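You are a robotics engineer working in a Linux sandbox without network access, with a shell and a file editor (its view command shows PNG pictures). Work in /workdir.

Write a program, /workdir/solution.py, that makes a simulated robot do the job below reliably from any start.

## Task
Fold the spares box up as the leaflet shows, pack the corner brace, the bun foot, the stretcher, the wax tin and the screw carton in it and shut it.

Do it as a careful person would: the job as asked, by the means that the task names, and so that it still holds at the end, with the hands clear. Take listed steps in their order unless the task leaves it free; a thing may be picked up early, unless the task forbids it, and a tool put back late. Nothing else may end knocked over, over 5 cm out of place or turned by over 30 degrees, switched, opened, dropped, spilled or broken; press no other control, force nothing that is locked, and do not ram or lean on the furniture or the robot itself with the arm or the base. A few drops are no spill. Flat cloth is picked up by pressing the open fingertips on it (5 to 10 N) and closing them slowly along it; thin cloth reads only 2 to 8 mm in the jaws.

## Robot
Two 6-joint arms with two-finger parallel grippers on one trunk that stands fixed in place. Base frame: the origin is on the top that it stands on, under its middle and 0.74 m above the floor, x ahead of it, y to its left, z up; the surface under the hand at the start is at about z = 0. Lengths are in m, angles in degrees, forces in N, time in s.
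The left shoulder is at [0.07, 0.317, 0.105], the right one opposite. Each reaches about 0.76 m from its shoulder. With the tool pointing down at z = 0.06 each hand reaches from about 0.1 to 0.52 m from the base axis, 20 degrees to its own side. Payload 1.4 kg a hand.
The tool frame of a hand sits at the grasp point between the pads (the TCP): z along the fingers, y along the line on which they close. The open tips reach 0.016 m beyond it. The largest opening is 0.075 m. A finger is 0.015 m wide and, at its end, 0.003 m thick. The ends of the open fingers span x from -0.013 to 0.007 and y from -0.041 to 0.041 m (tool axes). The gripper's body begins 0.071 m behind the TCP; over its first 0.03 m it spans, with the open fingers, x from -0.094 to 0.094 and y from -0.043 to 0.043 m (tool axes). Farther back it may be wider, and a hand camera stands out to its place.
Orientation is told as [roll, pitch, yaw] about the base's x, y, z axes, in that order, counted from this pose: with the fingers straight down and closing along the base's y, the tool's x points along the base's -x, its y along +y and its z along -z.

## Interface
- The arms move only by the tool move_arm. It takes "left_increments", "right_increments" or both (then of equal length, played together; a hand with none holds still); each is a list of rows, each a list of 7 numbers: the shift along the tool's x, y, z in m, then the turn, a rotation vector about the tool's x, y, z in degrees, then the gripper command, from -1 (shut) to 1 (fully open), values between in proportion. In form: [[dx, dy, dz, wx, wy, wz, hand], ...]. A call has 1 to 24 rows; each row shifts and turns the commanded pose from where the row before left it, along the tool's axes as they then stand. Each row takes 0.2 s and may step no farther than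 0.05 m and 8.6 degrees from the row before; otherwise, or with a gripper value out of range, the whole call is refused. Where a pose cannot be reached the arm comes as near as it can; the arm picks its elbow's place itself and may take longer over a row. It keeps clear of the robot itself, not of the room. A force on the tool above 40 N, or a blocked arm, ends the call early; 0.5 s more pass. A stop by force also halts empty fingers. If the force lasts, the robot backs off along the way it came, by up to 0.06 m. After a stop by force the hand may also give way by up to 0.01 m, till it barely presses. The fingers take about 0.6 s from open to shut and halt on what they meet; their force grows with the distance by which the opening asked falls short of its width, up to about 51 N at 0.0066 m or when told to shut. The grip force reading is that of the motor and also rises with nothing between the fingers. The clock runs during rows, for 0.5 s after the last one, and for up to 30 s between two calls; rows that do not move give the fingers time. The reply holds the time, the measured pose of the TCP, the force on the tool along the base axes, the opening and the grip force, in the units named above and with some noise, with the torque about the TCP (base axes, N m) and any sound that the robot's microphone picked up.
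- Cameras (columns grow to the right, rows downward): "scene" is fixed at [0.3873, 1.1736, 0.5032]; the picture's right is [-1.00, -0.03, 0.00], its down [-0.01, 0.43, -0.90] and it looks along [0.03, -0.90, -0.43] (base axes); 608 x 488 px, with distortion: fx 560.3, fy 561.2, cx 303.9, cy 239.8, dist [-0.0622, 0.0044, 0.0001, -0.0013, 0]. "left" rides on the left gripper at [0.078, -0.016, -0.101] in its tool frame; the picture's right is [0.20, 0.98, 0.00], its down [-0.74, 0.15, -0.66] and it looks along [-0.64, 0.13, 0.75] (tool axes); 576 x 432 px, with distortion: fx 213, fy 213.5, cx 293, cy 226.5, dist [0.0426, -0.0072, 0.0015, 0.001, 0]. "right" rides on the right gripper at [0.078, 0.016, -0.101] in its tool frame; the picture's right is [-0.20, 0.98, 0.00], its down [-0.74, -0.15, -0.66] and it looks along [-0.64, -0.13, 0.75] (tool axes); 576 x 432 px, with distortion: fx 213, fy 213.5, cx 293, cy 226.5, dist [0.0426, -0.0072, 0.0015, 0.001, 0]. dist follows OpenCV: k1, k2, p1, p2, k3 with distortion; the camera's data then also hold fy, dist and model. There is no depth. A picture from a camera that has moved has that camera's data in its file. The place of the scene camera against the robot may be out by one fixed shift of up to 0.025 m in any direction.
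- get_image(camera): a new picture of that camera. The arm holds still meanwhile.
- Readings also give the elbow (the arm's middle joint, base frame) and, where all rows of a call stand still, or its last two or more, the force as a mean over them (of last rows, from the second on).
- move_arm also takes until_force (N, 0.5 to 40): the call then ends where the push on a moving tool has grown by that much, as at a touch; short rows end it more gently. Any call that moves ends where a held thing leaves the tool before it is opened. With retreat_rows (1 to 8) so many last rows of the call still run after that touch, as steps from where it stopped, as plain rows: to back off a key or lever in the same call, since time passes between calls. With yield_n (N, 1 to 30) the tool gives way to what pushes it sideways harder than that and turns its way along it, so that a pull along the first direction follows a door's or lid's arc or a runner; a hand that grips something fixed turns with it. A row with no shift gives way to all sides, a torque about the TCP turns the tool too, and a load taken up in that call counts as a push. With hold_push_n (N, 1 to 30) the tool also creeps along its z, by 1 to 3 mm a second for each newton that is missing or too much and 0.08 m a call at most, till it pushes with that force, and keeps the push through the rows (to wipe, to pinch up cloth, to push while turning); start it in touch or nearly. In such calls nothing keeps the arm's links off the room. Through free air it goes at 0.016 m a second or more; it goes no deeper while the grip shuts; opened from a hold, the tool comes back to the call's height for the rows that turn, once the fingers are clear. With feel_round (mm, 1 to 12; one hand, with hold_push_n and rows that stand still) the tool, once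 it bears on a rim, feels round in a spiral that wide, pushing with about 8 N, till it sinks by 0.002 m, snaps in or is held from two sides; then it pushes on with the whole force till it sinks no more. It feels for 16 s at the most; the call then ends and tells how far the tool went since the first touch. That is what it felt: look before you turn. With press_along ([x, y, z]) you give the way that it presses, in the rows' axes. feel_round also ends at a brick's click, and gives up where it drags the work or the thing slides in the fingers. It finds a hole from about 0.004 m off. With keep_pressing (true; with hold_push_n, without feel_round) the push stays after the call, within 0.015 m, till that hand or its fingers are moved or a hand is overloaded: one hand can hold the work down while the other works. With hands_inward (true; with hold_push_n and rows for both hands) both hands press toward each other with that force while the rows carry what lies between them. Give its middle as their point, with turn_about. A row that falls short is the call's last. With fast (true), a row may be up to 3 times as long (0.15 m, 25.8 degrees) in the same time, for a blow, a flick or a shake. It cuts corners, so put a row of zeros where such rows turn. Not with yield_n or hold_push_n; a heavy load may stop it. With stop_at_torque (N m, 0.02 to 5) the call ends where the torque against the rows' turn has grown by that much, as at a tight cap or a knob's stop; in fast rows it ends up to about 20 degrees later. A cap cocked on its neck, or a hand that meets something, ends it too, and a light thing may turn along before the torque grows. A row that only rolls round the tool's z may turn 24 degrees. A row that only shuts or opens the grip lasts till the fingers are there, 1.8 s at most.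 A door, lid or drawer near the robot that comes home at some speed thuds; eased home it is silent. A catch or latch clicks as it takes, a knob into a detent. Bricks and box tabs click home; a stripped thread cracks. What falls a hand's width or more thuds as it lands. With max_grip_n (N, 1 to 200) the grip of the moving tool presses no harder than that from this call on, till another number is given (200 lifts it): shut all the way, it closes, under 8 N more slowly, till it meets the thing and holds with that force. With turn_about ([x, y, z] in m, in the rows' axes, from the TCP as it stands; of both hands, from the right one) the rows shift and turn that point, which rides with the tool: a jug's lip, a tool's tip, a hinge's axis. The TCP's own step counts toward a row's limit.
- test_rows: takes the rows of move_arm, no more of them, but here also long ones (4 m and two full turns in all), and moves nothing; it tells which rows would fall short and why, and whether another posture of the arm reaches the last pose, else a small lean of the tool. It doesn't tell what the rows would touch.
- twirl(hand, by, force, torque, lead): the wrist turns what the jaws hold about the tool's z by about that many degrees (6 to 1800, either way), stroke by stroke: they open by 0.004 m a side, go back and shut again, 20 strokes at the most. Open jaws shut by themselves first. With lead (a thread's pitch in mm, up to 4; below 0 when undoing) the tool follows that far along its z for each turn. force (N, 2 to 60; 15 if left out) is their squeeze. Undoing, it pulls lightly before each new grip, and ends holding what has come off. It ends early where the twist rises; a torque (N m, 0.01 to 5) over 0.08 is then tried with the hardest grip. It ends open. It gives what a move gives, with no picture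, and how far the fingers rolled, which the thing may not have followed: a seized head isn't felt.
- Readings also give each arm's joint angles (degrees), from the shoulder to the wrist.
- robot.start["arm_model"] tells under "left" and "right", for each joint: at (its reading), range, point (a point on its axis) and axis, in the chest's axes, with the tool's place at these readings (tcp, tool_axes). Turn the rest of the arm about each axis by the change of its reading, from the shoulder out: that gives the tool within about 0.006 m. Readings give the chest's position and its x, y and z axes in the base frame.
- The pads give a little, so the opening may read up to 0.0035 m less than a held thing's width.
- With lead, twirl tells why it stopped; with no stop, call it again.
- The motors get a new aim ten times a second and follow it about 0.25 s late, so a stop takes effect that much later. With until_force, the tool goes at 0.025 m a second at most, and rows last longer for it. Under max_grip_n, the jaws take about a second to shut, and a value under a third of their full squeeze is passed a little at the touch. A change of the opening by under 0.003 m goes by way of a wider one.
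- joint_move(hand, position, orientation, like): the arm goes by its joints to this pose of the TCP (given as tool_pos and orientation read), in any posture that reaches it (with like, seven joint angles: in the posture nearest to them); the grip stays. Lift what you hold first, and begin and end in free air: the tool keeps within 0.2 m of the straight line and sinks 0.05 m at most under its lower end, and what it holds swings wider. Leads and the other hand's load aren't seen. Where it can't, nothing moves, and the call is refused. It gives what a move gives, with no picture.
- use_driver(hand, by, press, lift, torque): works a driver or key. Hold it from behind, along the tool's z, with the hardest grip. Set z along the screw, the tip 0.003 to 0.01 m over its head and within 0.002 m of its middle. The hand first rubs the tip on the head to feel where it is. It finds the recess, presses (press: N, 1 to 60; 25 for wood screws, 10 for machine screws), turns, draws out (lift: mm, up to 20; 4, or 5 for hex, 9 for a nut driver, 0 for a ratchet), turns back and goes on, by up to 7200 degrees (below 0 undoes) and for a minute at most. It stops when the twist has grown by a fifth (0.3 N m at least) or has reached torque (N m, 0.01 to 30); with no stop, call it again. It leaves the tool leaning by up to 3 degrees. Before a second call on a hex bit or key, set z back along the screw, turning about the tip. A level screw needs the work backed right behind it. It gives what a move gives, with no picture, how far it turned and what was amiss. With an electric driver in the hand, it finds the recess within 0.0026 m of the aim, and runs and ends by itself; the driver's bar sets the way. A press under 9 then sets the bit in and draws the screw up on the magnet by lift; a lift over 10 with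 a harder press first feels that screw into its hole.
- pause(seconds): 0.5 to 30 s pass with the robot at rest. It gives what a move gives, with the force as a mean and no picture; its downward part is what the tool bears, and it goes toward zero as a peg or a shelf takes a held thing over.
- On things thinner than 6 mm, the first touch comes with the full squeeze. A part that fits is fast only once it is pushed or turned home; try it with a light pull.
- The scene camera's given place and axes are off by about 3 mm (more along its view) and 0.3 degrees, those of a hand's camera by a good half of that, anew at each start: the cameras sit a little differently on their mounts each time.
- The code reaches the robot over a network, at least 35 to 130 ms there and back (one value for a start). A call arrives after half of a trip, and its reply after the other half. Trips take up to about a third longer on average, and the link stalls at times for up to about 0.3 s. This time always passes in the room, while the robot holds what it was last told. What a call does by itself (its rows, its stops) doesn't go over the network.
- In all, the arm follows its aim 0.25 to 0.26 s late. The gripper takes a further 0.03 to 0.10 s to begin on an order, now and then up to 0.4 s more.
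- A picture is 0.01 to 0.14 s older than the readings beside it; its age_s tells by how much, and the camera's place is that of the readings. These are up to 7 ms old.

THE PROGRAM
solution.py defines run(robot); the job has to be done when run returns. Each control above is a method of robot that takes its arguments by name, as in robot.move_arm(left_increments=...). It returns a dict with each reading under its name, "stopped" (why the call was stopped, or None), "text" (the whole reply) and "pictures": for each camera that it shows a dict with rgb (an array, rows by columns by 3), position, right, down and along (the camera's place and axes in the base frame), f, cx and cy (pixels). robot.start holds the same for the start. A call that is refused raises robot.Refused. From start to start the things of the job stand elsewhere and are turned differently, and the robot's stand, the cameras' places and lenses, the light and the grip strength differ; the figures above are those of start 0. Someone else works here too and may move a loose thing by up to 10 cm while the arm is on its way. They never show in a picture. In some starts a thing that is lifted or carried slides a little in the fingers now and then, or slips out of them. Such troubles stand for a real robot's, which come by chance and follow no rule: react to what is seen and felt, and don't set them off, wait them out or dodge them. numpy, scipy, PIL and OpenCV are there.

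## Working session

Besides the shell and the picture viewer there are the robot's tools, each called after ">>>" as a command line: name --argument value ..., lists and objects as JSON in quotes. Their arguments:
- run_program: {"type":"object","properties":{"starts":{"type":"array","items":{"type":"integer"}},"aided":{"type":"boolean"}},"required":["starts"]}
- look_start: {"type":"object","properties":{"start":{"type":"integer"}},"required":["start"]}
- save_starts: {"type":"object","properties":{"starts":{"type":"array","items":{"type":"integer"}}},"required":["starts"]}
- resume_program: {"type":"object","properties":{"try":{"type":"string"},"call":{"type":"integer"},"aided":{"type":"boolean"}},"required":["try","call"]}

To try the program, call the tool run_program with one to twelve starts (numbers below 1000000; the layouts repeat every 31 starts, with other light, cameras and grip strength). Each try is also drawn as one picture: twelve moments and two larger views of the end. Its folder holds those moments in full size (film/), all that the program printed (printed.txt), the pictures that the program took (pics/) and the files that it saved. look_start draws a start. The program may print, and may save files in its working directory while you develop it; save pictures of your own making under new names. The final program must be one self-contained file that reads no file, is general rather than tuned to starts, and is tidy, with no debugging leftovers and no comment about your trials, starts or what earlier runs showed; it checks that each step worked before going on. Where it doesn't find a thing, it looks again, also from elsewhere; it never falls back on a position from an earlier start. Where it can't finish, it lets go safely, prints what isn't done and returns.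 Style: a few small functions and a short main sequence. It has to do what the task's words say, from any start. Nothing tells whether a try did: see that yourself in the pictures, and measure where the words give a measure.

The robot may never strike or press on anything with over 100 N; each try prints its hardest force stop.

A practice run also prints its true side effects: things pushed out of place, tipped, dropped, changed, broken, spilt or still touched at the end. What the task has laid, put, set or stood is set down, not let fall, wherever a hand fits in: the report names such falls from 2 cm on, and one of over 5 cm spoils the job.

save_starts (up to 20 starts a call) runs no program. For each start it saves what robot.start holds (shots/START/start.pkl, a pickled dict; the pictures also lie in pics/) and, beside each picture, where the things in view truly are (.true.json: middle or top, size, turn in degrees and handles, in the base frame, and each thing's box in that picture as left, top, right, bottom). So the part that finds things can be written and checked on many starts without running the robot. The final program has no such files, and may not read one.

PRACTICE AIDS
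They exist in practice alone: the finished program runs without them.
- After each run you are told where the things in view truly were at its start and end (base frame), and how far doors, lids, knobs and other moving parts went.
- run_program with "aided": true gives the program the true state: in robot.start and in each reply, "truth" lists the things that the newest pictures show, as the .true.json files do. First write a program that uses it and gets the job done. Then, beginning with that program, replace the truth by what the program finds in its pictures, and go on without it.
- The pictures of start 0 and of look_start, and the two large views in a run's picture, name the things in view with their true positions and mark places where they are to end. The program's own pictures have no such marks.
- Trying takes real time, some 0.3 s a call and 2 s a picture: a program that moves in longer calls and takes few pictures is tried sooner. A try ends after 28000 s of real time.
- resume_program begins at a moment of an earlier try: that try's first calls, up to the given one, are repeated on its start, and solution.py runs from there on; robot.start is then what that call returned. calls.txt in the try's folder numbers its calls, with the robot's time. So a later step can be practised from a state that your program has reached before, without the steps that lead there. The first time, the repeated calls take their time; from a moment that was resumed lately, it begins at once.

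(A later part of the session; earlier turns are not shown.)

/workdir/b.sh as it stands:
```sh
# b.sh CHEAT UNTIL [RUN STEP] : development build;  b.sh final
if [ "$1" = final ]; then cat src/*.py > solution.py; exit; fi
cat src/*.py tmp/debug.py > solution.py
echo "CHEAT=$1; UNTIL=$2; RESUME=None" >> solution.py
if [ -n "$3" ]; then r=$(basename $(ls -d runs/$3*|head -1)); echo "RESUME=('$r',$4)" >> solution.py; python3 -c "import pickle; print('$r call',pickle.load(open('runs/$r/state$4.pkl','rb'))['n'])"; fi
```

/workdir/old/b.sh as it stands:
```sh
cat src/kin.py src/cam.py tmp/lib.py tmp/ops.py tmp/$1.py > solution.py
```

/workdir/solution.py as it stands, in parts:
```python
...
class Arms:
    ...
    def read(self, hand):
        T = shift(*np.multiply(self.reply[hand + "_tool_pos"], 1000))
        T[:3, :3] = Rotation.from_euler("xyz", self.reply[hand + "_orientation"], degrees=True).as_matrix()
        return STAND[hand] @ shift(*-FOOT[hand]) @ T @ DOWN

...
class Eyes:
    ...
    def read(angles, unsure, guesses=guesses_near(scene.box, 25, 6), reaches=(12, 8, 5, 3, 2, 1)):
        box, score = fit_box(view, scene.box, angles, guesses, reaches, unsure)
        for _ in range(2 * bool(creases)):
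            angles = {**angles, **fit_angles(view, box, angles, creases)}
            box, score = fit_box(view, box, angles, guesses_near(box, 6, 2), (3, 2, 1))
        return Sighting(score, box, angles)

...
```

```bash
cd /workdir && cat src/60_stage.py src/70_fold.py
```

```text
# ---------------------------------------------------------------- bringing the box where a fold can be made
# A plan gives each hand's steps in the box's frame; with two hands, the second one holds still.

HOME = np.array([271, 197, 3])  # the spot on the bench where both hands reach the box
FORWARD = np.array([265, 426, -1])  # where the left hand reaches all of the lid


def hand_down(facing=0, tilt=0):
    """The fingers downward, with the side away from the camera facing that way and tilted up."""
    return spin(Z, facing) @ DOWN @ spin(Y, -tilt)


def on_bench(spots):
    return BENCH @ flat(*np.moveaxis(np.asarray(spots, float), -1, 0))


def spot_of(T):
    T = inv(BENCH) @ T
    return vector(T[0, 3], T[1, 3], heading(T))


def above(hand, step):
    """The step from which a hand comes down on a wall: higher, and leaning toward its arm's foot to stay in reach."""
    out = place(step.pose) - place(inv(on_bench(HOME)) @ shift(*FOOT[hand]))
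    pivot = shift(*place(step.pose)) @ spin(Z, atan(out[1], out[0]))
    return Step(shift(z=50) @ pivot @ spin(Y, -8) @ inv(pivot) @ step.pose, step.width)


def plan_room(job, plan, boxes, ignoring=SPARES):
    """The least room that the arms have in a plan, for each of these poses of the box."""
    found, bulk, aimed = [], [], []
    for hand, steps in plan.items():
        poses, widths, loads = (np.array(column) for column in zip(*steps))
        q = joints(hand, boxes[..., None, :, :] @ poses)
        bent = give(hand, q, loads)
        share = bearable(hand, q, bent)
        read = q + bent * np.minimum(share, 1)[..., None] - job.arms.error[hand]
        bulk.append(balls(hand, q, widths))
        aimed.append(as_read(hand, balls(hand, read, widths)))
        found += [own_room(hand, each, widths, job.arms.refused[hand]) for each in (q - job.arms.error[hand], read)]
        found += [35 * share - 20, (norm(place(boxes[..., None, :, :] @ poses) - FOOT[hand], axis=-1) - 8 * norm(loads[:, :3], axis=1)) / 5,
                  job.scene.room(bulk[-1], ["box", "bench", *ignoring])]
    if len(bulk) == 2:
        found += [gap_between(moving, still[..., -1:, :, :]) + spare for (moving, still), spare in ((bulk, 5), (aimed, 0))]
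    return np.min([room.min(-1) for room in found], axis=0)


def box_room(scene, boxes):
    """Room around the box at these poses, but for the spares."""
    points = apply(boxes, rim(scene.angles, 30))
    column = np.hypot(norm((points - place(STAND[LEFT]))[..., :2], axis=-1), 8 * np.maximum(12 - points[..., 2], 0)) - 60
    return np.minimum(scene.distance(points, ["box", *SPARES]), column).min(-1)


def clear_of_walls(angles, steps):
    """Whether a hand keeps off the panels that stand at these angles."""
    edges = rim(angles, 8)
    centres = np.array([apply(step.pose, hand_balls(step.width)) for step in steps])
    return (norm(centres[..., None, :] - edges[edges[:, 2] > 15], axis=-1) > HAND_BALLS[:, 3:4] + CARD).all()


def in_the_way(job, points, wanted):
    scene = job.scene
    return [name for name in SPARES if name in scene.places and not scene.is_packed(name)
            and (to_solid(points, name, scene.places[name]) < wanted).any()]


def stage(job, plan, *choices):
    """Choose a plan's arguments from the choices, moving the box and the spares as far as it needs."""
    options, plans = zip(*((option, steps) for option in product(*choices) if (steps := plan(*option))))
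    for tries_left in (2, 1, 0):
        room = np.array([plan_room(job, each, job.scene.box) for each in plans])
        if room.max() > 2 * tries_left:
            break
        carry_box(job, best_spot(job, plans))
    else:
        raise Snag("the hands have no room for it")
    best = np.argmax(np.minimum(room, 15) * [0.6 ** job.tried.count(option) if each > 0 else 1 for option, each in zip(options, room)])
    job.tried.append(options[best])
    for hand, steps in plans[best].items():
        swept = np.array([balls(hand, joints(hand, step.pose), step.width) for step in moved(job.scene.box, steps)])
        for name in in_the_way(job, swept, RADII + 6):
            set_aside(job, name, swept[swept[..., 2] < 60])
    return options[best]


def box_spots(scene, middle):
    """Spots where the box has room, the nearest to the middle first."""
    away = np.random.default_rng(0).normal(size=(1500, 3)) * np.linspace(0, 1.5, 1500)[:, None] ** 0.5
    spots = middle + away[np.argsort(norm(away * (1, 2, 1), axis=1))] * (30, 80, 9)
    return spots[box_room(scene, on_bench(spots)) > 14]


def best_spot(job, plans):
    """A spot nearby where one of the plans has ample room."""
    spots, room = box_spots(job.scene, spot_of(job.scene.box)), np.zeros(0)
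    while len(room) < len(spots) and room.max(initial=0) < max(15 - len(room) / 30, 5):
        boxes = on_bench(spots[len(room):len(room) + 40])
        room = np.r_[room, np.max([plan_room(job, plan, boxes) for plan in plans], axis=0)]
    if room.max(initial=0) <= 0:
        raise Snag("the box has no place where the hands can get at it")
    return spots[np.argmax(np.minimum(room, 14))]


def act(job, hand, *steps, **options):
    """Make steps that are given in the box's frame."""
    job.arms.move(hand, *moved(job.scene.box, steps), **options)


def approach(job, hand, step):
    """Bring a hand to a step above the box, and look whether the box is still where it was."""
    before = job.scene.box
    travel(job, hand, before @ step.pose, step.width)
    check_box(job, hand)
    if norm(place(before @ step.pose) - place(job.scene.box @ step.pose)) > 12:
        raise Snag("the box has moved")


def wall_grips(angles):
    """Ways to hold the box by a wall that stands: the steps above it and on it."""
    for name, middle in (("front wall", 3), ("right side", 0), ("left side", 0)):
        if angles.get(name, 0) > 65:
            for tilt, along, facing in product((10, -10, 30), (0, -45, 45), (0, 180)):
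                T = PANELS[name].crease @ shift(along, -middle, 26) @ hand_down(facing, tilt)
                yield [above(LEFT, Step(T, 50)), Step(T, 50)]


def carry_box(job, spot):
    """Slide the box to a spot on the bench, holding it by a wall."""
    scene, start = job.scene, spot_of(job.scene.box)
    way = route(start, spot, lambda spots: box_room(scene, on_bench(spots)), 14, np.array([25, 50, 8]))
    boxes = on_bench(way[2::3])
    swept = apply(boxes, rim(scene.angles, 12))
    for name in in_the_way(job, swept, 10):
        gaps = to_solid(swept, name, scene.places[name]).min(-1)
        if gaps.min() < gaps[0] - 1:
            set_aside(job, name, swept.reshape(-1, 3))
    grips = list(wall_grips(scene.angles))
    room = [plan_room(job, {LEFT: steps}, boxes).min() for steps in grips]
    if max(room, default=0) <= 0:
        raise Snag("the box can't be held to move it")
    over, on = grips[np.argmax(np.minimum(room, 20))]
    park(job, RIGHT)
    approach(job, LEFT, over)
    act(job, LEFT, on, pace=12)
    job.arms.set_jaws(LEFT, 0)
    job.arms.move(LEFT, *(Step(box @ on.pose, 0) for box in boxes), pace=12, hold=2)
    scene.move_box(boxes[-1])
    job.arms.set_jaws(LEFT, 45)
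    act(job, LEFT, over)
    inspect(job)


def bring_to(job, middle):
    for spot in box_spots(job.scene, middle)[:1]:
        if rows_needed(job.scene.box, on_bench(spot), 12, 3) > 1:
            carry_box(job, spot)


# ---------------------------------------------------------------- folding
# Card springs back by about a third, so each crease is bent well past the angle at which it is to rest.

CREASE_MOMENT = 420
EARS = ["left front ear", "right front ear", "left back ear", "right back ear"]
PINS = [(30, -245, 125, 25), (30, -245, 100, 25), (50, -262, 135, 35), (50, -262, 100, 35), (-10, -230, 140, 25)]


def height(name):
    return apply(inv(PANELS[name].crease), PANELS[name].corners)[:, 1].max()


def pinch(crease, hand, y, z, lean, width, inner=(0, 0), outer=(0, 0), twist=0, squeeze=0):
    """A step with the inner fingertip at y and z of a crease's frame and the hand leaning inward.

    inner and outer are the forces of the two fingertips along that y and z.
    """
    T = shift(0, y, z) @ spin(X, lean)
    step = exerting(T @ shift(0, width / 2) @ hand, max(width - squeeze, 0), ((0, *inner), place(T)),
                    ((0, *outer), place(T @ shift(0, width))), moment=twist * X)
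    return step._replace(pose=crease @ step.pose)


def expect(job, name, angle, least):
    """Look at a crease that should rest at about this angle."""
    job.scene.angles[name], job.unsure = angle, []
    inspect(job, name)
    if job.scene.angles[name] < least:
        raise Snag(f"the {name} stands at only {job.scene.angles[name]:.0f} degrees")


def fold_up(job, name, far, least):
    """Raise a flat panel and push it over to the far angle, with one fingertip holding the box down."""
    now, size = job.scene.angles.get(name, 0), height(name)
    if now >= least and name in job.creased:
        return
    over = np.linspace(50, far + 5 * (now > least - 10), 21) if far > 126 else []

    def plan(*grip):
        at = stance(name, *grip)
        steps = [at(-4, 75, -5, size + 10), *(at(-10, -1, lean, size + 10, (-3, -21)) for lean in (-3, 36)),
                 *(pushing(at, angle) for angle in over[::5]), at(-25, 70, 3, 75)]
        return {LEFT: steps} if clear_of_walls({**job.scene.angles, name: 0}, steps) else None

    full_height = [x for x in (0, -15, 15, -35, 35) if depth_inside(name, apply(PANELS[name].crease, [(1.2 * x, size - 1, 0)])) > 0]
    at = stance(name, *stage(job, plan, full_height, (0, 12, -10, 22), (0, 180)))
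    park(job, RIGHT)
    job.unsure = [name]
    if now < 62:
        lever(job, at, size, min(now, 50), min(far - 90, 36))
    else:
        approach(job, LEFT, at(-25, 70, 3, 75))
    act(job, LEFT, at(-25, 10, 3, 75), pace=8)
    if len(over):
        landing = [at(-49, 10, 3, 75), at(-49, 2, 3, 75, (0, -3)), at(-49, -1, 3, 75, (0, -13))]
        act(job, LEFT, *landing, pushing(at, 50), rows=4)
        act(job, LEFT, *(pushing(at, angle) for angle in over), hold=15)
        act(job, LEFT, *(pushing(at, angle, 0.6) for angle in over[::-2]))
        act(job, LEFT, *landing[1::-1], at(-25, 10, 3, 75), rows=3)
    job.creased.add(name)
    act(job, LEFT, at(-25, 70, 3, 75))
    expect(job, name, 0.53 * far, least)


def pushing(at, angle, effort=1, lift=0):
    """A step with the inner fingertip on the box and the outer one pushing a panel to an angle."""
    y, z = 49 + 29 * cos(angle) + 2 * sin(angle), 2 + 29 * sin(angle) - 2 * cos(angle)
    press, push = effort * np.interp(angle, (110, 165), (14, 5)), effort ** 4 * np.interp(angle, (80, 100, 170), (0, 8, 17))
    return at(-49, lift - 1, atan(z, y), np.hypot(y, z), (0.5 * push * sin(angle), -press), (-push * sin(angle), push * cos(angle)))


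def stance(name, along, tilt, facing):
    crease, hand = PANELS[name].crease @ shift(along), hand_down(facing, tilt)
    return lambda *args, **more: pinch(crease, hand, *args, **more)


def lever(job, at, size, angle, last_lean):
    """Pin a panel's crease with one fingertip and rock its edge up with the other; then pinch it and lean it inward."""
    y, span, width = -10, size + 10, size
    approach(job, LEFT, at(-4, 75, -5, span))
    act(job, LEFT, at(-4, 14, -5, span))
    act(job, LEFT, at(-4, 3, -5, span, outer=(0, -3)), at(-12, 3, -5, span, (-2, 0), (0, -3)), pace=4)
    for press in (20, 18, 15, 13, 13, 13, 13)[int(max(angle, 0) / 9):]:
        with suppress(Jolted):
            act(job, LEFT, at(y, 2, -4, span, (0, -press), (0, -2)), rows=3)
            act(job, LEFT, at(y, 2, -4, span, (-3, -press), (0, -2), squeeze=16), rows=4, hold=2, grip=20)
            width = job.arms.width(LEFT)
            if press < 17 and width < size - 12:
                break
            act(job, LEFT, *(at(y, 2, lean, width, (-3, -press - 2), (0, 2), squeeze=14) for lean in np.linspace(3, 36, 6)), hold=11)
            y, span = -3, size + 1
            act(job, LEFT, *(at(y, 2, lean, span + 7, (0, -10)) for lean in (36, *np.linspace(36, -4, 8))),
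                *[at(y, 2, -4, span, (0, -8), (0, -2))] * 3)
    act(job, LEFT, *(at(-3, -1, *key, (0, -12)) for key in np.linspace((0, width), (last_lean, 1), 10)), hold=14, grip=FULL_GRIP)
    job.arms.set_jaws(LEFT, 12)
    act(job, LEFT, at(-3, -1, 3, 50, (0, -10)), at(-8, 10, 3, 60), rows=6)


def bending(angles, name, hand, point, grip, start, far, rest, force):
    """Steps that grip a standing panel at a point of its crease's frame and bend it: the way in, over and back.

    The force, exerted at the crease, keeps the box from turning along.
    """
    crease = folded(PANELS[name].parent, angles) @ PANELS[name].crease
    now = angles.get(name, 0)

    def at(angle, width=0, ahead=0, effort=0):
        T = crease @ hinge(angle) @ shift(*point) @ spin(X, ahead) @ grip
        return exerting(T, width, (effort * force, place(crease)), moment=effort * CREASE_MOMENT * crease[:3, 0])

    first, last = at(now, 60, max(start - now, 0)), at(rest, 40)
    over = [at(a, effort=min((a - now) / 25, 1)) for a in np.arange(far, max(start, now), -7)[::-1]]
    back = [at(a, effort=(a - rest) / (far - rest)) for a in np.linspace(far, rest, 9)]
    return [above(hand, first), first], over, [*back, last, above(hand, last)]


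def bend(job, hand, way_in, over, back):
    approach(job, hand, way_in[0])
    act(job, hand, way_in[1], pace=12)
    if job.arms.set_jaws(hand, 0) < 0.8:
        raise Snag("the fingers missed the card")
    act(job, hand, *over, hold=14)
    act(job, hand, *back[:-2])
    job.arms.set_jaws(hand, back[-1].width)
    act(job, hand, back[-1])


def pinning(x, y, facing, tilt):
    """Steps of the right hand that pin the flat lid to the bench, with the fingers apart so that it can't turn."""
    T = shift(x, y) @ hand_down(facing, tilt)
    return [Step(shift(z=70) @ T, 70), Step(shift(z=12) @ T, 70), Step(T, 70), exerting(T, 70, (-22 * Z, place(T)))]


def pin(job, steps):
    """Pin the lid, unless the right hand does so there already."""
    if job.arms.step[RIGHT].load.any() and rows_needed(job.arms.step[RIGHT].pose, job.scene.box @ steps[-1].pose, 12, 5) == 1:
        return
    if free_room(job, RIGHT, joints(RIGHT, job.scene.box @ steps[0].pose), 70, ["box"]) < 40:
        park(job, LEFT)
    approach(job, RIGHT, steps[0])
    act(job, RIGHT, steps[1])
    act(job, RIGHT, *steps[2:], rows=5)


def turn_ear(job, name, far, least):
    """Turn an ear inward, with the right hand pinning the lid."""
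    now, side = job.scene.angles.get(name, 0), PANELS[name].parent
    if now >= least:
        return
    fold_up(job, side, 166, 70)
    corner = place(PANELS[name].crease) * (0.8, 1, 0)
    up = np.sign(corner[0] * corner[1])

    def parts(pin_at, start, bearing):
        arm = corner - (*pin_at[:2], 0)
        return bending({**job.scene.angles, side: 88}, name, LEFT, (4 * up, 44, CARD / 2), spin(Y, 90 * up) @ hand_down(*bearing),
                       start, far + 4 * (now > 45), 90, up * CREASE_MOMENT * np.cross(arm, Z) / dot(arm, arm))

    def plan(pin_at, *grip):
        way_in, over, back = parts(pin_at, *grip)
        return {LEFT: [*way_in, *over[::-3], back[-1]], RIGHT: pinning(*pin_at)}

    pin_at, *grip = stage(job, plan, PINS, (0, 25), [(90, 0), (90, -12), (90, 12), (-90, 10), (-90, 0)])
    pin(job, pinning(*pin_at))
    job.unsure = [name]
    bend(job, LEFT, *parts(pin_at, *grip))
    expect(job, name, 0.62 * (far - 15), least)


def rolling_in(angles):
    """Steps that raise the front wall by the inner wall, tip that inward, get the fingers astride of both and roll it in."""
    def by_outer(y, z, lean, width, force=(0, 0), twist=0):
        return pinch(shift(-55), hand_down(0, 15), y - width * cos(lean), z - width * sin(lean), lean, width, outer=force, twist=twist)

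    def on_wall(front, inner, out):
        top = np.interp(inner, (0, 135), (0, 12))
        return place(folded("inner wall", {"front wall": front, "wall top": top, "inner wall": inner - top}) @ shift(0, 141.8 + out))[1:]

    now = angles.get("front wall", 0)
    y, z = on_wall(now, angles["inner wall"], 18)[0], on_wall(now, 90 - now, 28)[1]
    way_in = [by_outer(y + 35, z + lift, 0, 70) for lift in (50, 0)]
    lift = [by_outer(*on_wall(now, 90 - now, 28), 0, 0, (-3, 0), 200)]
    lift += [by_outer(*on_wall(front, inner, 28), lean, 0, (-8, -4), twist)
             for front, inner, lean, twist in ((25, 80, 15, 300), (60, 50, 20, 100), (93, 20, 20, 0)) if front > now]
    roll = [by_outer(*on_wall(93, 40, 22), 10, 20, (-3, -3)), by_outer(*on_wall(92, 75, 34), 0, 30, (-2, -8)),
            by_outer(*on_wall(90, 85, 34), 0, 30, (5, -14)), by_outer(48, 57, 0, 0, (3, -7))]
    roll += [pinch(shift(-57), hand_down(0, 5), *key) for key in
             ((48, 57, 32, 0, (2, -6)), (50, 57, 32, 56, (2, -6)), (48, 53, -10, 56, (3, -7)), (47, 45, -5, 44, (3, -8)),
              (46, 37, 0, 44, (5, -10)), (50, 27, 0, 40, (6, -7)), (60, 14, 0, 30, (3, -2)))]
    return way_in, lift, roll


def seating(width, tilt, force=0, lift=0):
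    """A step astride of the front wall, with the edge of the palm bearing on its top."""
    T = shift(-58, 81, 11.5 + lift) @ hand_down(0, -tilt)
    return exerting(T, width, (-force * Z, place(T @ shift(-94, 0, -89))))


def lock_front(job):
    """Raise the front wall, roll the inner wall over the ears and press its tabs into their slots."""
    def plan(pin_at):
        return {LEFT: way_in + lift + roll + [seating(10, 25, 32), seating(40, 0, lift=65)], RIGHT: pinning(*pin_at)}

    if min(job.scene.angles.get(name, 0) for name in ("front wall", "wall top")) > 82:
        return
    if job.scene.angles.get("front wall", 0) < 15:
        fold_up(job, "inner wall", 98, 38)
    job.scene.angles["wall top"] = 5
    way_in, lift, roll = rolling_in(job.scene.angles)
    pin(job, pinning(*stage(job, plan, PINS)[0]))
    approach(job, LEFT, way_in[0])
    job.unsure = ["front wall", "inner wall"]
    act(job, LEFT, way_in[1], pace=12)
    act(job, LEFT, *lift, rows=9, hold=5, grip=FULL_GRIP)
    for step in roll:
        act(job, LEFT, step, rows=7)
        if norm(place(job.arms.pose(LEFT)) - place(job.scene.box @ step.pose)) > 28:
            raise Snag("the inner wall didn't roll in")
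    seat_tabs(job)
    job.unsure = ["front wall"]
    job.scene.angles.update({name: 90 for name in ("wall top", "inner wall", "left side", "right side", *EARS[:2])})
    act(job, LEFT, seating(10, 18), seating(40, 12), seating(40, 0, lift=65), rows=5)
    park(job, RIGHT)
    expect(job, "front wall", 90, 82)


def seat_tabs(job):
    """Squeeze the two walls together, bear on their top and ease the grip, until both tabs have clicked."""
    job.arms.heard = ""
    for _ in range(4):
        act(job, LEFT, seating(0, 12), rows=7, hold=8)
        if not 5.5 < job.arms.width(LEFT) < 14 or job.arms.pose(LEFT)[2, 3] > 32:
            raise Snag("the fingers aren't astride of the front wall")
        act(job, LEFT, seating(10.5, 18), seating(10.5, 25, 5), seating(10.5, 25, 32), rows=7, hold=5)
        for width in (0, 9.5):
            act(job, LEFT, seating(width, 25, 32), hold=10)
        if job.arms.heard.count("click") >= 2:
            return
    raise Snag("the tabs didn't click into their slots")
```

```bash
cd /workdir && python3 - <<'E'
import glob
fs=sorted(glob.glob('src/*.py'))
for f in fs:
    t=open(f).read().rstrip('\n')+('\n' if f==fs[-1] else '\n\n\n'); open(f,'w').write(t)
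E
sh b.sh final; python3 -c "
import ast,sys,re
s=open('solution.py').read(); t=ast.parse(s)
names=[n.name for n in ast.walk(t) if isinstance(n,(ast.FunctionDef,ast.ClassDef))]+[x.id for n in t.body if isinstance(n,ast.Assign) for g in n.targets for x in ast.walk(g) if isinstance(x,ast.Name)]
print([n for n in set(names) if len(re.findall(r'\b'+n+r'\b',s))<2])
print(max(map(len,s.split('\n'))), len(s.split('\n')))
import solution
"; python3 -m pyflakes solution.py 2>&1 | head; cp -r src tmp/src103
```

```text
['run']
150 1924
python3.13: No module named pyflakes
```

>>> run_program --starts '[100,101,102,103,104,105,106,107,108,109,110,111]'

```text
start 100: the program ran to its end; ended at 1402 s after 570 calls; force stops 1, the hardest at 40 N; side effects: none; picture: runs/103_start100/film.png
truly, at the start (base frame, m): spares box middle [0.272, 0.232, 0.002], turned 137.0 degrees; corner brace middle [0.436, 0.483, 0.016], turned -46.0 degrees; spares box inside top [0.27, 0.231, 0.003], turned 137.0 degrees; bun foot middle [0.519, 0.321, 0.014], turned -175.0 degrees; stretcher middle [0.592, 0.538, 0.011], turned -115.0 degrees; wax tin middle [0.362, -0.236, 0.011], turned 0.0 degrees; screw carton middle [0.283, -0.177, 0.013], turned -105.0 degrees; spares box right front ear middle [0.253, 0.399, 0.002], turned to -0.0 degrees (shut 90.0, open 0.0); tape measure middle [0.128, -0.141, 0.019], turned -49.0 degrees; spares box left lid wing middle [0.209, -0.007, 0.002], turned to 0.0 degrees (shut 90.0, open 0.0); spares box right side middle [0.178, 0.319, 0.002], turned to 0.0 degrees (shut 90.0, open 0.0); leaflet middle [0.513, 0.01, 0.133], turned -135.0 degrees; spares box inner wall middle [0.385, 0.354, 0.002], turned to -0.0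 degrees (shut 90.0, open 0.0); spares box wall top middle [0.366, 0.334, 0.002], turned to -0.0 degrees (shut 90.0, open 0.0); spares box left back ear middle [0.29, 0.066, 0.002], turned to 0.0 degrees (shut 90.0, open 0.0); spares box front wall middle [0.346, 0.312, 0.002], turned to -0.0 degrees (shut 90.0, open 0.0)
truly, at the end (base frame, m): tape measure middle [0.128, -0.141, 0.019], turned -49.0 degrees; spares box right side middle [0.301, 0.358, 0.027], turned to 89.5 degrees (shut 90.0, open 0.0); spares box right lid wing middle [0.304, 0.353, 0.029], turned to 92.0 degrees (shut 90.0, open 0.0); leaflet middle [0.513, 0.01, 0.133], turned -135.0 degrees; spares box wall top middle [0.431, 0.363, 0.053], turned to 83.3 degrees (shut 90.0, open 0.0); spares box right back ear middle [0.276, 0.277, 0.027], turned to 90.3 degrees (shut 90.0, open 0.0); spares box front wall middle [0.433, 0.366, 0.027], turned to 89.5 degrees (shut 90.0, open 0.0); spares box inner wall middle [0.429, 0.36, 0.028], turned to 95.8 degrees (shut 90.0, open 0.0); spares box lid middle [0.38, 0.294, 0.049], turned to 92.1 degrees (shut 90.0, open 0.0)
truly, parts that move: spares box right front ear turns from 90 (shut) to 0 (open) degrees: -0 at the start, -16.1 to 137.3 on the way, 89.6 at the end; spares box left lid wing turns from 90 (shut) to 0 (open) degrees: 0 at the start, 0 to 114.6 on the way, 87.9 at the end; spares box right side turns from 90 (shut) to 0 (open) degrees: 0 at the start, 0 to 142 on the way, 89.5 at the end; spares box inner wall turns from 90 (shut) to 0 (open) degrees: -0 at the start, -0 to 123.2 on the way, 95.8 at the end; spares box wall top turns from 90 (shut) to 0 (open) degrees: -0 at the start, -2.4 to 87.5 on the way, 83.3 at the end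; spares box left back ear turns from 90 (shut) to 0 (open) degrees: 0 at the start, -21.8 to 161.4 on the way, 90.2 at the end; spares box front wall turns from 90 (shut) to 0 (open) degrees: -0 at the start, -0.3 to 91 on the way, 89.5 at the end; spares box back wall turns from 90 (shut) to 0 (open) degrees: -0 at the start, -3.5 to 90.5 on the way, 90.5 at the end
Trying again: the left arm fell short (stopped in row 5 (left hand): the force on the tool passed its limit at 40 N (the readings are from after the stop)).

start 101: the program ran to its end; ended at 1367 s after 551 calls; force stops 0; side effects: none; picture: runs/103_start101/film.png
truly, at the start (base frame, m): spares box middle [0.312, 0.323, 0.002], turned 110.0 degrees; corner brace middle [0.466, 0.571, 0.016], turned -135.0 degrees; spares box inside top [0.311, 0.323, 0.003], turned 110.0 degrees; bun foot middle [0.541, 0.486, 0.014], turned -129.0 degrees; stretcher middle [0.636, 0.578, 0.011], turned -128.0 degrees; wax tin middle [0.279, -0.311, 0.011], turned -177.0 degrees; screw carton middle [0.345, -0.181, 0.013], turned -76.0 degrees; spares box right back ear middle [0.166, 0.404, 0.002], turned to 0.0 degrees (shut 90.0, open 0.0); spares box right side middle [0.268, 0.442, 0.002], turned to 0.0 degrees (shut 90.0, open 0.0); spares box right lid wing middle [0.068, 0.357, 0.002], turned to 0.0 degrees (shut 90.0, open 0.0); tape measure middle [0.198, -0.071, 0.019], turned -49.0 degrees; spares box right front ear middle [0.371, 0.481, 0.002], turned to -0.0 degrees (shut 90.0, open 0.0); spares box back wall middle [0.21, 0.285, 0.002], turned to -0.0 degrees (shut 90.0, open 0.0); spares box lid middle [0.112, 0.248, 0.002], turned to 0.0 degrees (shut 90.0,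 open 0.0); spares box front wall middle [0.415, 0.362, 0.002], turned to -0.0 degrees (shut 90.0, open 0.0); spares box wall top middle [0.442, 0.372, 0.002], turned to -0.0 degrees (shut 90.0, open 0.0)
truly, at the end (base frame, m): spares box middle [0.374, 0.302, 0.002], turned 145.0 degrees; tape measure middle [0.198, -0.071, 0.019], turned -49.0 degrees; spares box right side middle [0.291, 0.36, 0.027], turned to 89.5 degrees (shut 90.0, open 0.0); spares box right lid wing middle [0.295, 0.355, 0.029], turned to 95.6 degrees (shut 90.0, open 0.0); spares box wall top middle [0.421, 0.368, 0.053], turned to 84.1 degrees (shut 90.0, open 0.0); spares box right back ear middle [0.268, 0.278, 0.027], turned to 90.2 degrees (shut 90.0, open 0.0); spares box front wall middle [0.423, 0.37, 0.027], turned to 89.5 degrees (shut 90.0, open 0.0); spares box inner wall middle [0.419, 0.365, 0.028], turned to 95.1 degrees (shut 90.0, open 0.0); spares box lid middle [0.371, 0.298, 0.049], turned to 92.2 degrees (shut 90.0, open 0.0)
truly, parts that move: spares box right back ear turns from 90 (shut) to 0 (open) degrees: 0 at the start, -6.7 to 167.9 on the way, 90.2 at the end; spares box right side turns from 90 (shut) to 0 (open) degrees: 0 at the start, 0 to 137.9 on the way, 89.5 at the end; spares box right lid wing turns from 90 (shut) to 0 (open) degrees: 0 at the start, 0 to 166.2 on the way, 95.6 at the end; spares box right front ear turns from 90 (shut) to 0 (open) degrees: -0 at the start, -6.8 to 136.7 on the way, 89.6 at the end; spares box back wall turns from 90 (shut) to 0 (open) degrees: -0 at the start, -2.1 to 90.5 on the way, 90.5 at the end; spares box lid turns from 90 (shut) to 0 (open) degrees: 0 at the start, -0.9 to 92.2 on the way, 92.2 at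 the end; spares box front wall turns from 90 (shut) to 0 (open) degrees: -0 at the start, -0.7 to 92.2 on the way, 89.5 at the end; spares box wall top turns from 90 (shut) to 0 (open) degrees: -0 at the start, -2.3 to 89.9 on the way, 84.1 at the end
Trying again: the screw carton has moved.

start 102: the program ran to its end; ended at 1416 s after 572 calls; force stops 1, the hardest at 40 N; side effects: none; picture: runs/103_start102/film.png
truly, at the start (base frame, m): spares box middle [0.298, 0.292, 0.002], turned 148.0 degrees; corner brace middle [0.446, 0.502, 0.016], turned 102.0 degrees; spares box inside top [0.297, 0.29, 0.003], turned 148.0 degrees; bun foot middle [0.375, 0.575, 0.014], turned -26.0 degrees; stretcher middle [0.582, 0.545, 0.011], turned -96.0 degrees; wax tin middle [0.248, -0.187, 0.011], turned 151.0 degrees; screw carton middle [0.334, -0.248, 0.013], turned 13.0 degrees; spares box right front ear middle [0.247, 0.452, 0.002], turned to -0.0 degrees (shut 90.0, open 0.0); spares box right side middle [0.189, 0.358, 0.002], turned to 0.0 degrees (shut 90.0, open 0.0); tape measure middle [0.163, -0.106, 0.019], turned -49.0 degrees; spares box wall top middle [0.371, 0.41, 0.002], turned to -0.0 degrees (shut 90.0, open 0.0); spares box inner wall middle [0.385, 0.434, 0.002], turned to -0.0 degrees (shut 90.0, open 0.0); spares box front wall middle [0.355, 0.385, 0.002], turned to -0.0 degrees (shut 90.0, open 0.0); spares box right back ear middle [0.132, 0.265, 0.002], turned to 0.0 degrees (shut 90.0, open 0.0); spares box left lid wing middle [0.283, 0.045, 0.002], turned to 0.0 degrees (shut 90.0, open 0.0); spares box lid flap middle [0.132, 0.024, 0.002], turned to 0.0 degrees (shut 90.0, open 0.0)
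truly, at the end (base frame, m): spares box middle [0.376, 0.304, 0.002], turned 144.0 degrees; tape measure middle [0.163, -0.106, 0.019], turned -49.0 degrees; spares box right side middle [0.293, 0.364, 0.027], turned to 89.5 degrees (shut 90.0, open 0.0); spares box right lid wing middle [0.296, 0.359, 0.029], turned to 90.8 degrees (shut 90.0, open 0.0); leaflet middle [0.504, 0.041, 0.133], turned -139.0 degrees; spares box wall top middle [0.423, 0.37, 0.053], turned to 83.5 degrees (shut 90.0, open 0.0); spares box right back ear middle [0.269, 0.282, 0.027], turned to 90.2 degrees (shut 90.0, open 0.0); spares box front wall middle [0.425, 0.373, 0.027], turned to 89.5 degrees (shut 90.0, open 0.0); spares box inner wall middle [0.421, 0.367, 0.028], turned to 95.6 degrees (shut 90.0, open 0.0); spares box lid middle [0.373, 0.301, 0.049], turned to 92.2 degrees (shut 90.0, open 0.0)
truly, parts that move: spares box right front ear turns from 90 (shut) to 0 (open) degrees: -0 at the start, -16.4 to 135.5 on the way, 89.6 at the end; spares box right side turns from 90 (shut) to 0 (open) degrees: 0 at the start, 0 to 142.1 on the way, 89.5 at the end; spares box wall top turns from 90 (shut) to 0 (open) degrees: -0 at the start, -1.9 to 88.8 on the way, 83.5 at the end; spares box inner wall turns from 90 (shut) to 0 (open) degrees: -0 at the start, -0.1 to 122.2 on the way, 95.6 at the end; spares box front wall turns from 90 (shut) to 0 (open) degrees: -0 at the start, -0.2 to 90.8 on the way, 89.5 at the end; spares box right back ear turns from 90 (shut) to 0 (open) degrees: 0 at the start, -16.4 to 165.5 on the way, 90.2 at the end; spares box left lid wing turns from 90 (shut) to 0 (open) degrees: 0 at the start, 0 to 114.2 on the way, 87.9 at the end;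 spares box lid flap turns from 90 (shut) to 0 (open) degrees: 0 at the start, 0 to 172 on the way, 99.4 at the end
Trying again: the right side stands at only 74 degrees.
Trying again: the left arm fell short (stopped in row 5 (left hand): the force on the tool passed its limit at 40 N (the readings are from after the stop)).

start 103: the program ran to its end; ended at 1325 s after 552 calls; force stops 0; side effects: none; picture: runs/103_start103/film.png
truly, at the start (base frame, m): spares box middle [0.351, 0.329, 0.002], turned 135.0 degrees; corner brace middle [0.518, 0.509, 0.016], turned -48.0 degrees; spares box inside top [0.35, 0.327, 0.003], turned 135.0 degrees; bun foot middle [0.657, 0.336, 0.014], turned -90.0 degrees; stretcher middle [0.655, 0.557, 0.011], turned -37.0 degrees; wax tin middle [0.165, -0.201, 0.011], turned -172.0 degrees; screw carton middle [0.275, -0.129, 0.013], turned -108.0 degrees; spares box right side middle [0.26, 0.418, 0.002], turned to 0.0 degrees (shut 90.0, open 0.0); spares box right front ear middle [0.338, 0.496, 0.002], turned to -0.0 degrees (shut 90.0, open 0.0); spares box right back ear middle [0.184, 0.34, 0.002], turned to 0.0 degrees (shut 90.0, open 0.0); tape measure middle [0.198, -0.071, 0.019], turned -49.0 degrees; spares box right lid wing middle [0.115, 0.256, 0.002], turned to 0.0 degrees (shut 90.0, open 0.0); spares box front wall middle [0.428, 0.407, 0.002], turned to -0.0 degrees (shut 90.0, open 0.0); spares box wall top middle [0.448, 0.427, 0.002], turned to -0.0 degrees (shut 90.0, open 0.0); spares box back wall middle [0.274, 0.25, 0.002], turned to -0.0 degrees (shut 90.0, open 0.0); spares box inner wall middle [0.468, 0.448, 0.002], turned to -0.0 degrees (shut 90.0, open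 0.0)
truly, at the end (base frame, m): spares box middle [0.379, 0.298, 0.002], turned 144.0 degrees; tape measure middle [0.198, -0.071, 0.019], turned -49.0 degrees; spares box right side middle [0.297, 0.358, 0.027], turned to 89.5 degrees (shut 90.0, open 0.0); spares box right lid wing middle [0.3, 0.353, 0.029], turned to 92.1 degrees (shut 90.0, open 0.0); spares box wall top middle [0.427, 0.363, 0.053], turned to 86.8 degrees (shut 90.0, open 0.0); leaflet middle [0.506, 0.097, 0.133], turned -133.0 degrees; spares box right back ear middle [0.272, 0.276, 0.027], turned to 90.0 degrees (shut 90.0, open 0.0); spares box front wall middle [0.429, 0.366, 0.027], turned to 89.4 degrees (shut 90.0, open 0.0); spares box inner wall middle [0.425, 0.36, 0.028], turned to 92.3 degrees (shut 90.0, open 0.0); spares box lid middle [0.376, 0.294, 0.049], turned to 92.1 degrees (shut 90.0, open 0.0)
truly, parts that move: spares box right side turns from 90 (shut) to 0 (open) degrees: 0 at the start, 0 to 140.8 on the way, 89.5 at the end; spares box right front ear turns from 90 (shut) to 0 (open) degrees: -0 at the start, -12.9 to 137.2 on the way, 89.6 at the end; spares box right back ear turns from 90 (shut) to 0 (open) degrees: 0 at the start, -12.9 to 166 on the way, 90 at the end; spares box right lid wing turns from 90 (shut) to 0 (open) degrees: 0 at the start, 0 to 161.2 on the way, 92.1 at the end; spares box front wall turns from 90 (shut) to 0 (open) degrees: -0 at the start, -0.5 to 91 on the way, 89.4 at the end; spares box wall top turns from 90 (shut) to 0 (open) degrees: -0 at the start, -2 to 92.8 on the way, 86.8 at the end; spares box back wall turns from 90 (shut) to 0 (open) degrees: -0 at the start, -2.9 to 90.5 on the way, 90.5 at the end; spares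 box inner wall turns from 90 (shut) to 0 (open) degrees: -0 at the start, -0 to 127.1 on the way, 92.3 at the end
Trying again: the right side stands at only 73 degrees.

start 104: the program ran to its end; ended at 1438 s after 588 calls; force stops 1, the hardest at 40 N; side effects: none; picture: runs/103_start104/film.png
truly, at the start (base frame, m): spares box middle [0.27, 0.351, 0.002], turned 157.0 degrees; corner brace middle [0.382, 0.618, 0.016], turned 133.0 degrees; spares box inside top [0.27, 0.35, 0.003], turned 157.0 degrees; bun foot middle [0.538, 0.541, 0.014], turned 51.0 degrees; stretcher middle [0.537, 0.691, 0.011], turned -36.0 degrees; wax tin middle [0.177, -0.201, 0.011], turned 173.0 degrees; screw carton middle [0.361, -0.128, 0.013], turned 165.0 degrees; spares box right front ear middle [0.197, 0.502, 0.002], turned to -0.0 degrees (shut 90.0, open 0.0); spares box right side middle [0.153, 0.401, 0.002], turned to 0.0 degrees (shut 90.0, open 0.0); spares box wall top middle [0.325, 0.479, 0.002], turned to -0.0 degrees (shut 90.0, open 0.0); spares box front wall middle [0.313, 0.452, 0.002], turned to -0.0 degrees (shut 90.0, open 0.0); spares box inner wall middle [0.336, 0.505, 0.002], turned to -0.0 degrees (shut 90.0, open 0.0); tape measure middle [0.198, -0.071, 0.019], turned -49.0 degrees; spares box right back ear middle [0.111, 0.3, 0.002], turned to 0.0 degrees (shut 90.0, open 0.0); spares box back wall middle [0.228, 0.25, 0.002], turned to -0.0 degrees (shut 90.0, open 0.0); spares box left front ear middle [0.43, 0.403, 0.002], turned to -0.0 degrees (shut 90.0, open 0.0)
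truly, at the end (base frame, m): spares box middle [0.38, 0.301, 0.002], turned 145.0 degrees; tape measure middle [0.198, -0.071, 0.019], turned -49.0 degrees; spares box right side middle [0.297, 0.36, 0.027], turned to 89.5 degrees (shut 90.0, open 0.0); spares box right lid wing middle [0.301, 0.354, 0.029], turned to 95.1 degrees (shut 90.0, open 0.0); spares box wall top middle [0.427, 0.368, 0.053], turned to 84.0 degrees (shut 90.0, open 0.0); spares box right back ear middle [0.274, 0.277, 0.027], turned to 90.0 degrees (shut 90.0, open 0.0); spares box front wall middle [0.428, 0.371, 0.027], turned to 89.5 degrees (shut 90.0, open 0.0); spares box inner wall middle [0.424, 0.365, 0.028], turned to 95.2 degrees (shut 90.0, open 0.0); leaflet middle [0.533, 0.089, 0.133], turned -130.0 degrees; spares box lid middle [0.377, 0.298, 0.049], turned to 92.2 degrees (shut 90.0, open 0.0)
truly, parts that move: spares box right front ear turns from 90 (shut) to 0 (open) degrees: -0 at the start, -17 to 136.1 on the way, 89.6 at the end; spares box right side turns from 90 (shut) to 0 (open) degrees: 0 at the start, 0 to 142.4 on the way, 89.5 at the end; spares box wall top turns from 90 (shut) to 0 (open) degrees: -0 at the start, -1.9 to 89.7 on the way, 84 at the end; spares box front wall turns from 90 (shut) to 0 (open) degrees: -0 at the start, -0.5 to 91 on the way, 89.5 at the end; spares box inner wall turns from 90 (shut) to 0 (open) degrees: -0 at the start, -0 to 126 on the way, 95.2 at the end; spares box right back ear turns from 90 (shut) to 0 (open) degrees: 0 at the start, -17 to 168.6 on the way, 90 at the end; spares box back wall turns from 90 (shut) to 0 (open) degrees: -0 at the start, -2.8 to 90.5 on the way, 90.5 at the end; spares box left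 front ear turns from 90 (shut) to 0 (open) degrees: -0 at the start, -20.3 to 138.2 on the way, 89.6 at the end
Trying again: it slipped from the fingers.
Trying again: it slipped from the fingers.

start 105: the program ran to its end; ended at 1449 s after 587 calls; force stops 1, the hardest at 40 N; side effects: none; picture: runs/103_start105/film.png
truly, at the start (base frame, m): spares box middle [0.29, 0.249, 0.002], turned 135.0 degrees; corner brace middle [0.36, 0.546, 0.016], turned 82.0 degrees; spares box inside top [0.289, 0.248, 0.003], turned 135.0 degrees; bun foot middle [0.587, 0.372, 0.014], turned -113.0 degrees; stretcher middle [0.558, 0.469, 0.011], turned -125.0 degrees; wax tin middle [0.279, -0.292, 0.011], turned -35.0 degrees; screw carton middle [0.327, -0.146, 0.013], turned -122.0 degrees; spares box right front ear middle [0.277, 0.416, 0.002], turned to -0.0 degrees (shut 90.0, open 0.0); spares box right side middle [0.199, 0.338, 0.002], turned to 0.0 degrees (shut 90.0, open 0.0); tape measure middle [0.128, -0.141, 0.019], turned -49.0 degrees; spares box right back ear middle [0.123, 0.26, 0.002], turned to 0.0 degrees (shut 90.0, open 0.0); spares box front wall middle [0.367, 0.327, 0.002], turned to -0.0 degrees (shut 90.0, open 0.0); spares box wall top middle [0.387, 0.348, 0.002], turned to -0.0 degrees (shut 90.0, open 0.0); spares box left lid wing middle [0.221, 0.012, 0.002], turned to 0.0 degrees (shut 90.0, open 0.0); spares box inner wall middle [0.407, 0.368, 0.002], turned to -0.0 degrees (shut 90.0, open 0.0); spares box left back ear middle [0.304, 0.082, 0.002], turned to 0.0 degrees (shut 90.0, open 0.0)
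truly, at the end (base frame, m): spares box middle [0.382, 0.306, 0.002], turned 144.0 degrees; tape measure middle [0.127, -0.142, 0.019], turned -47.0 degrees; spares box right side middle [0.299, 0.365, 0.027], turned to 89.5 degrees (shut 90.0, open 0.0); spares box right lid wing middle [0.302, 0.36, 0.029], turned to 91.8 degrees (shut 90.0, open 0.0); leaflet middle [0.528, 0.038, 0.133], turned -132.0 degrees; spares box wall top middle [0.429, 0.371, 0.053], turned to 83.9 degrees (shut 90.0, open 0.0); spares box right back ear middle [0.275, 0.283, 0.027], turned to 90.4 degrees (shut 90.0, open 0.0); spares box front wall middle [0.431, 0.374, 0.027], turned to 89.5 degrees (shut 90.0, open 0.0); spares box inner wall middle [0.427, 0.368, 0.028], turned to 95.3 degrees (shut 90.0, open 0.0); spares box lid middle [0.379, 0.302, 0.049], turned to 92.1 degrees (shut 90.0, open 0.0)
truly, parts that move: spares box right front ear turns from 90 (shut) to 0 (open) degrees: -0 at the start, -13.1 to 136.6 on the way, 89.6 at the end; spares box right side turns from 90 (shut) to 0 (open) degrees: 0 at the start, 0 to 140.9 on the way, 89.5 at the end; spares box right back ear turns from 90 (shut) to 0 (open) degrees: 0 at the start, -13 to 168.2 on the way, 90.4 at the end; spares box front wall turns from 90 (shut) to 0 (open) degrees: -0 at the start, -0.5 to 90.9 on the way, 89.5 at the end; spares box wall top turns from 90 (shut) to 0 (open) degrees: -0 at the start, -2 to 89.3 on the way, 83.9 at the end; spares box left lid wing turns from 90 (shut) to 0 (open) degrees: 0 at the start, 0 to 113.4 on the way, 87.9 at the end; spares box inner wall turns from 90 (shut) to 0 (open) degrees: -0 at the start, -0.1 to 125.5 on the way, 95.3 at the end; spares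 box left back ear turns from 90 (shut) to 0 (open) degrees: 0 at the start, -23.7 to 161.9 on the way, 90 at the end
Trying again: the flap stands at only 83 degrees.

start 106: the program ran to its end; ended at 1329 s after 549 calls; force stops 1, the hardest at 40 N; side effects: none; picture: runs/103_start106/film.png
truly, at the start (base frame, m): spares box middle [0.358, 0.333, 0.002], turned 104.0 degrees; corner brace middle [0.701, 0.613, 0.016], turned -2.0 degrees; spares box inside top [0.356, 0.333, 0.003], turned 104.0 degrees; bun foot middle [0.611, 0.445, 0.014], turned 37.0 degrees; stretcher middle [0.586, 0.533, 0.011], turned -140.0 degrees; wax tin middle [0.384, -0.135, 0.011], turned -42.0 degrees; screw carton middle [0.151, -0.167, 0.013], turned 23.0 degrees; spares box right back ear middle [0.221, 0.43, 0.002], turned to 0.0 degrees (shut 90.0, open 0.0); spares box right side middle [0.327, 0.456, 0.002], turned to 0.0 degrees (shut 90.0, open 0.0); tape measure middle [0.198, -0.071, 0.019], turned -49.0 degrees; spares box right lid wing middle [0.118, 0.393, 0.002], turned to 0.0 degrees (shut 90.0, open 0.0); spares box right front ear middle [0.434, 0.483, 0.002], turned to -0.0 degrees (shut 90.0, open 0.0); spares box back wall middle [0.251, 0.306, 0.002], turned to -0.0 degrees (shut 90.0, open 0.0); spares box lid middle [0.15, 0.281, 0.002], turned to 0.0 degrees (shut 90.0, open 0.0); spares box front wall middle [0.464, 0.36, 0.002], turned to -0.0 degrees (shut 90.0, open 0.0); spares box lid flap middle [0.053, 0.257, 0.002], turned to 0.0 degrees (shut 90.0, open 0.0)
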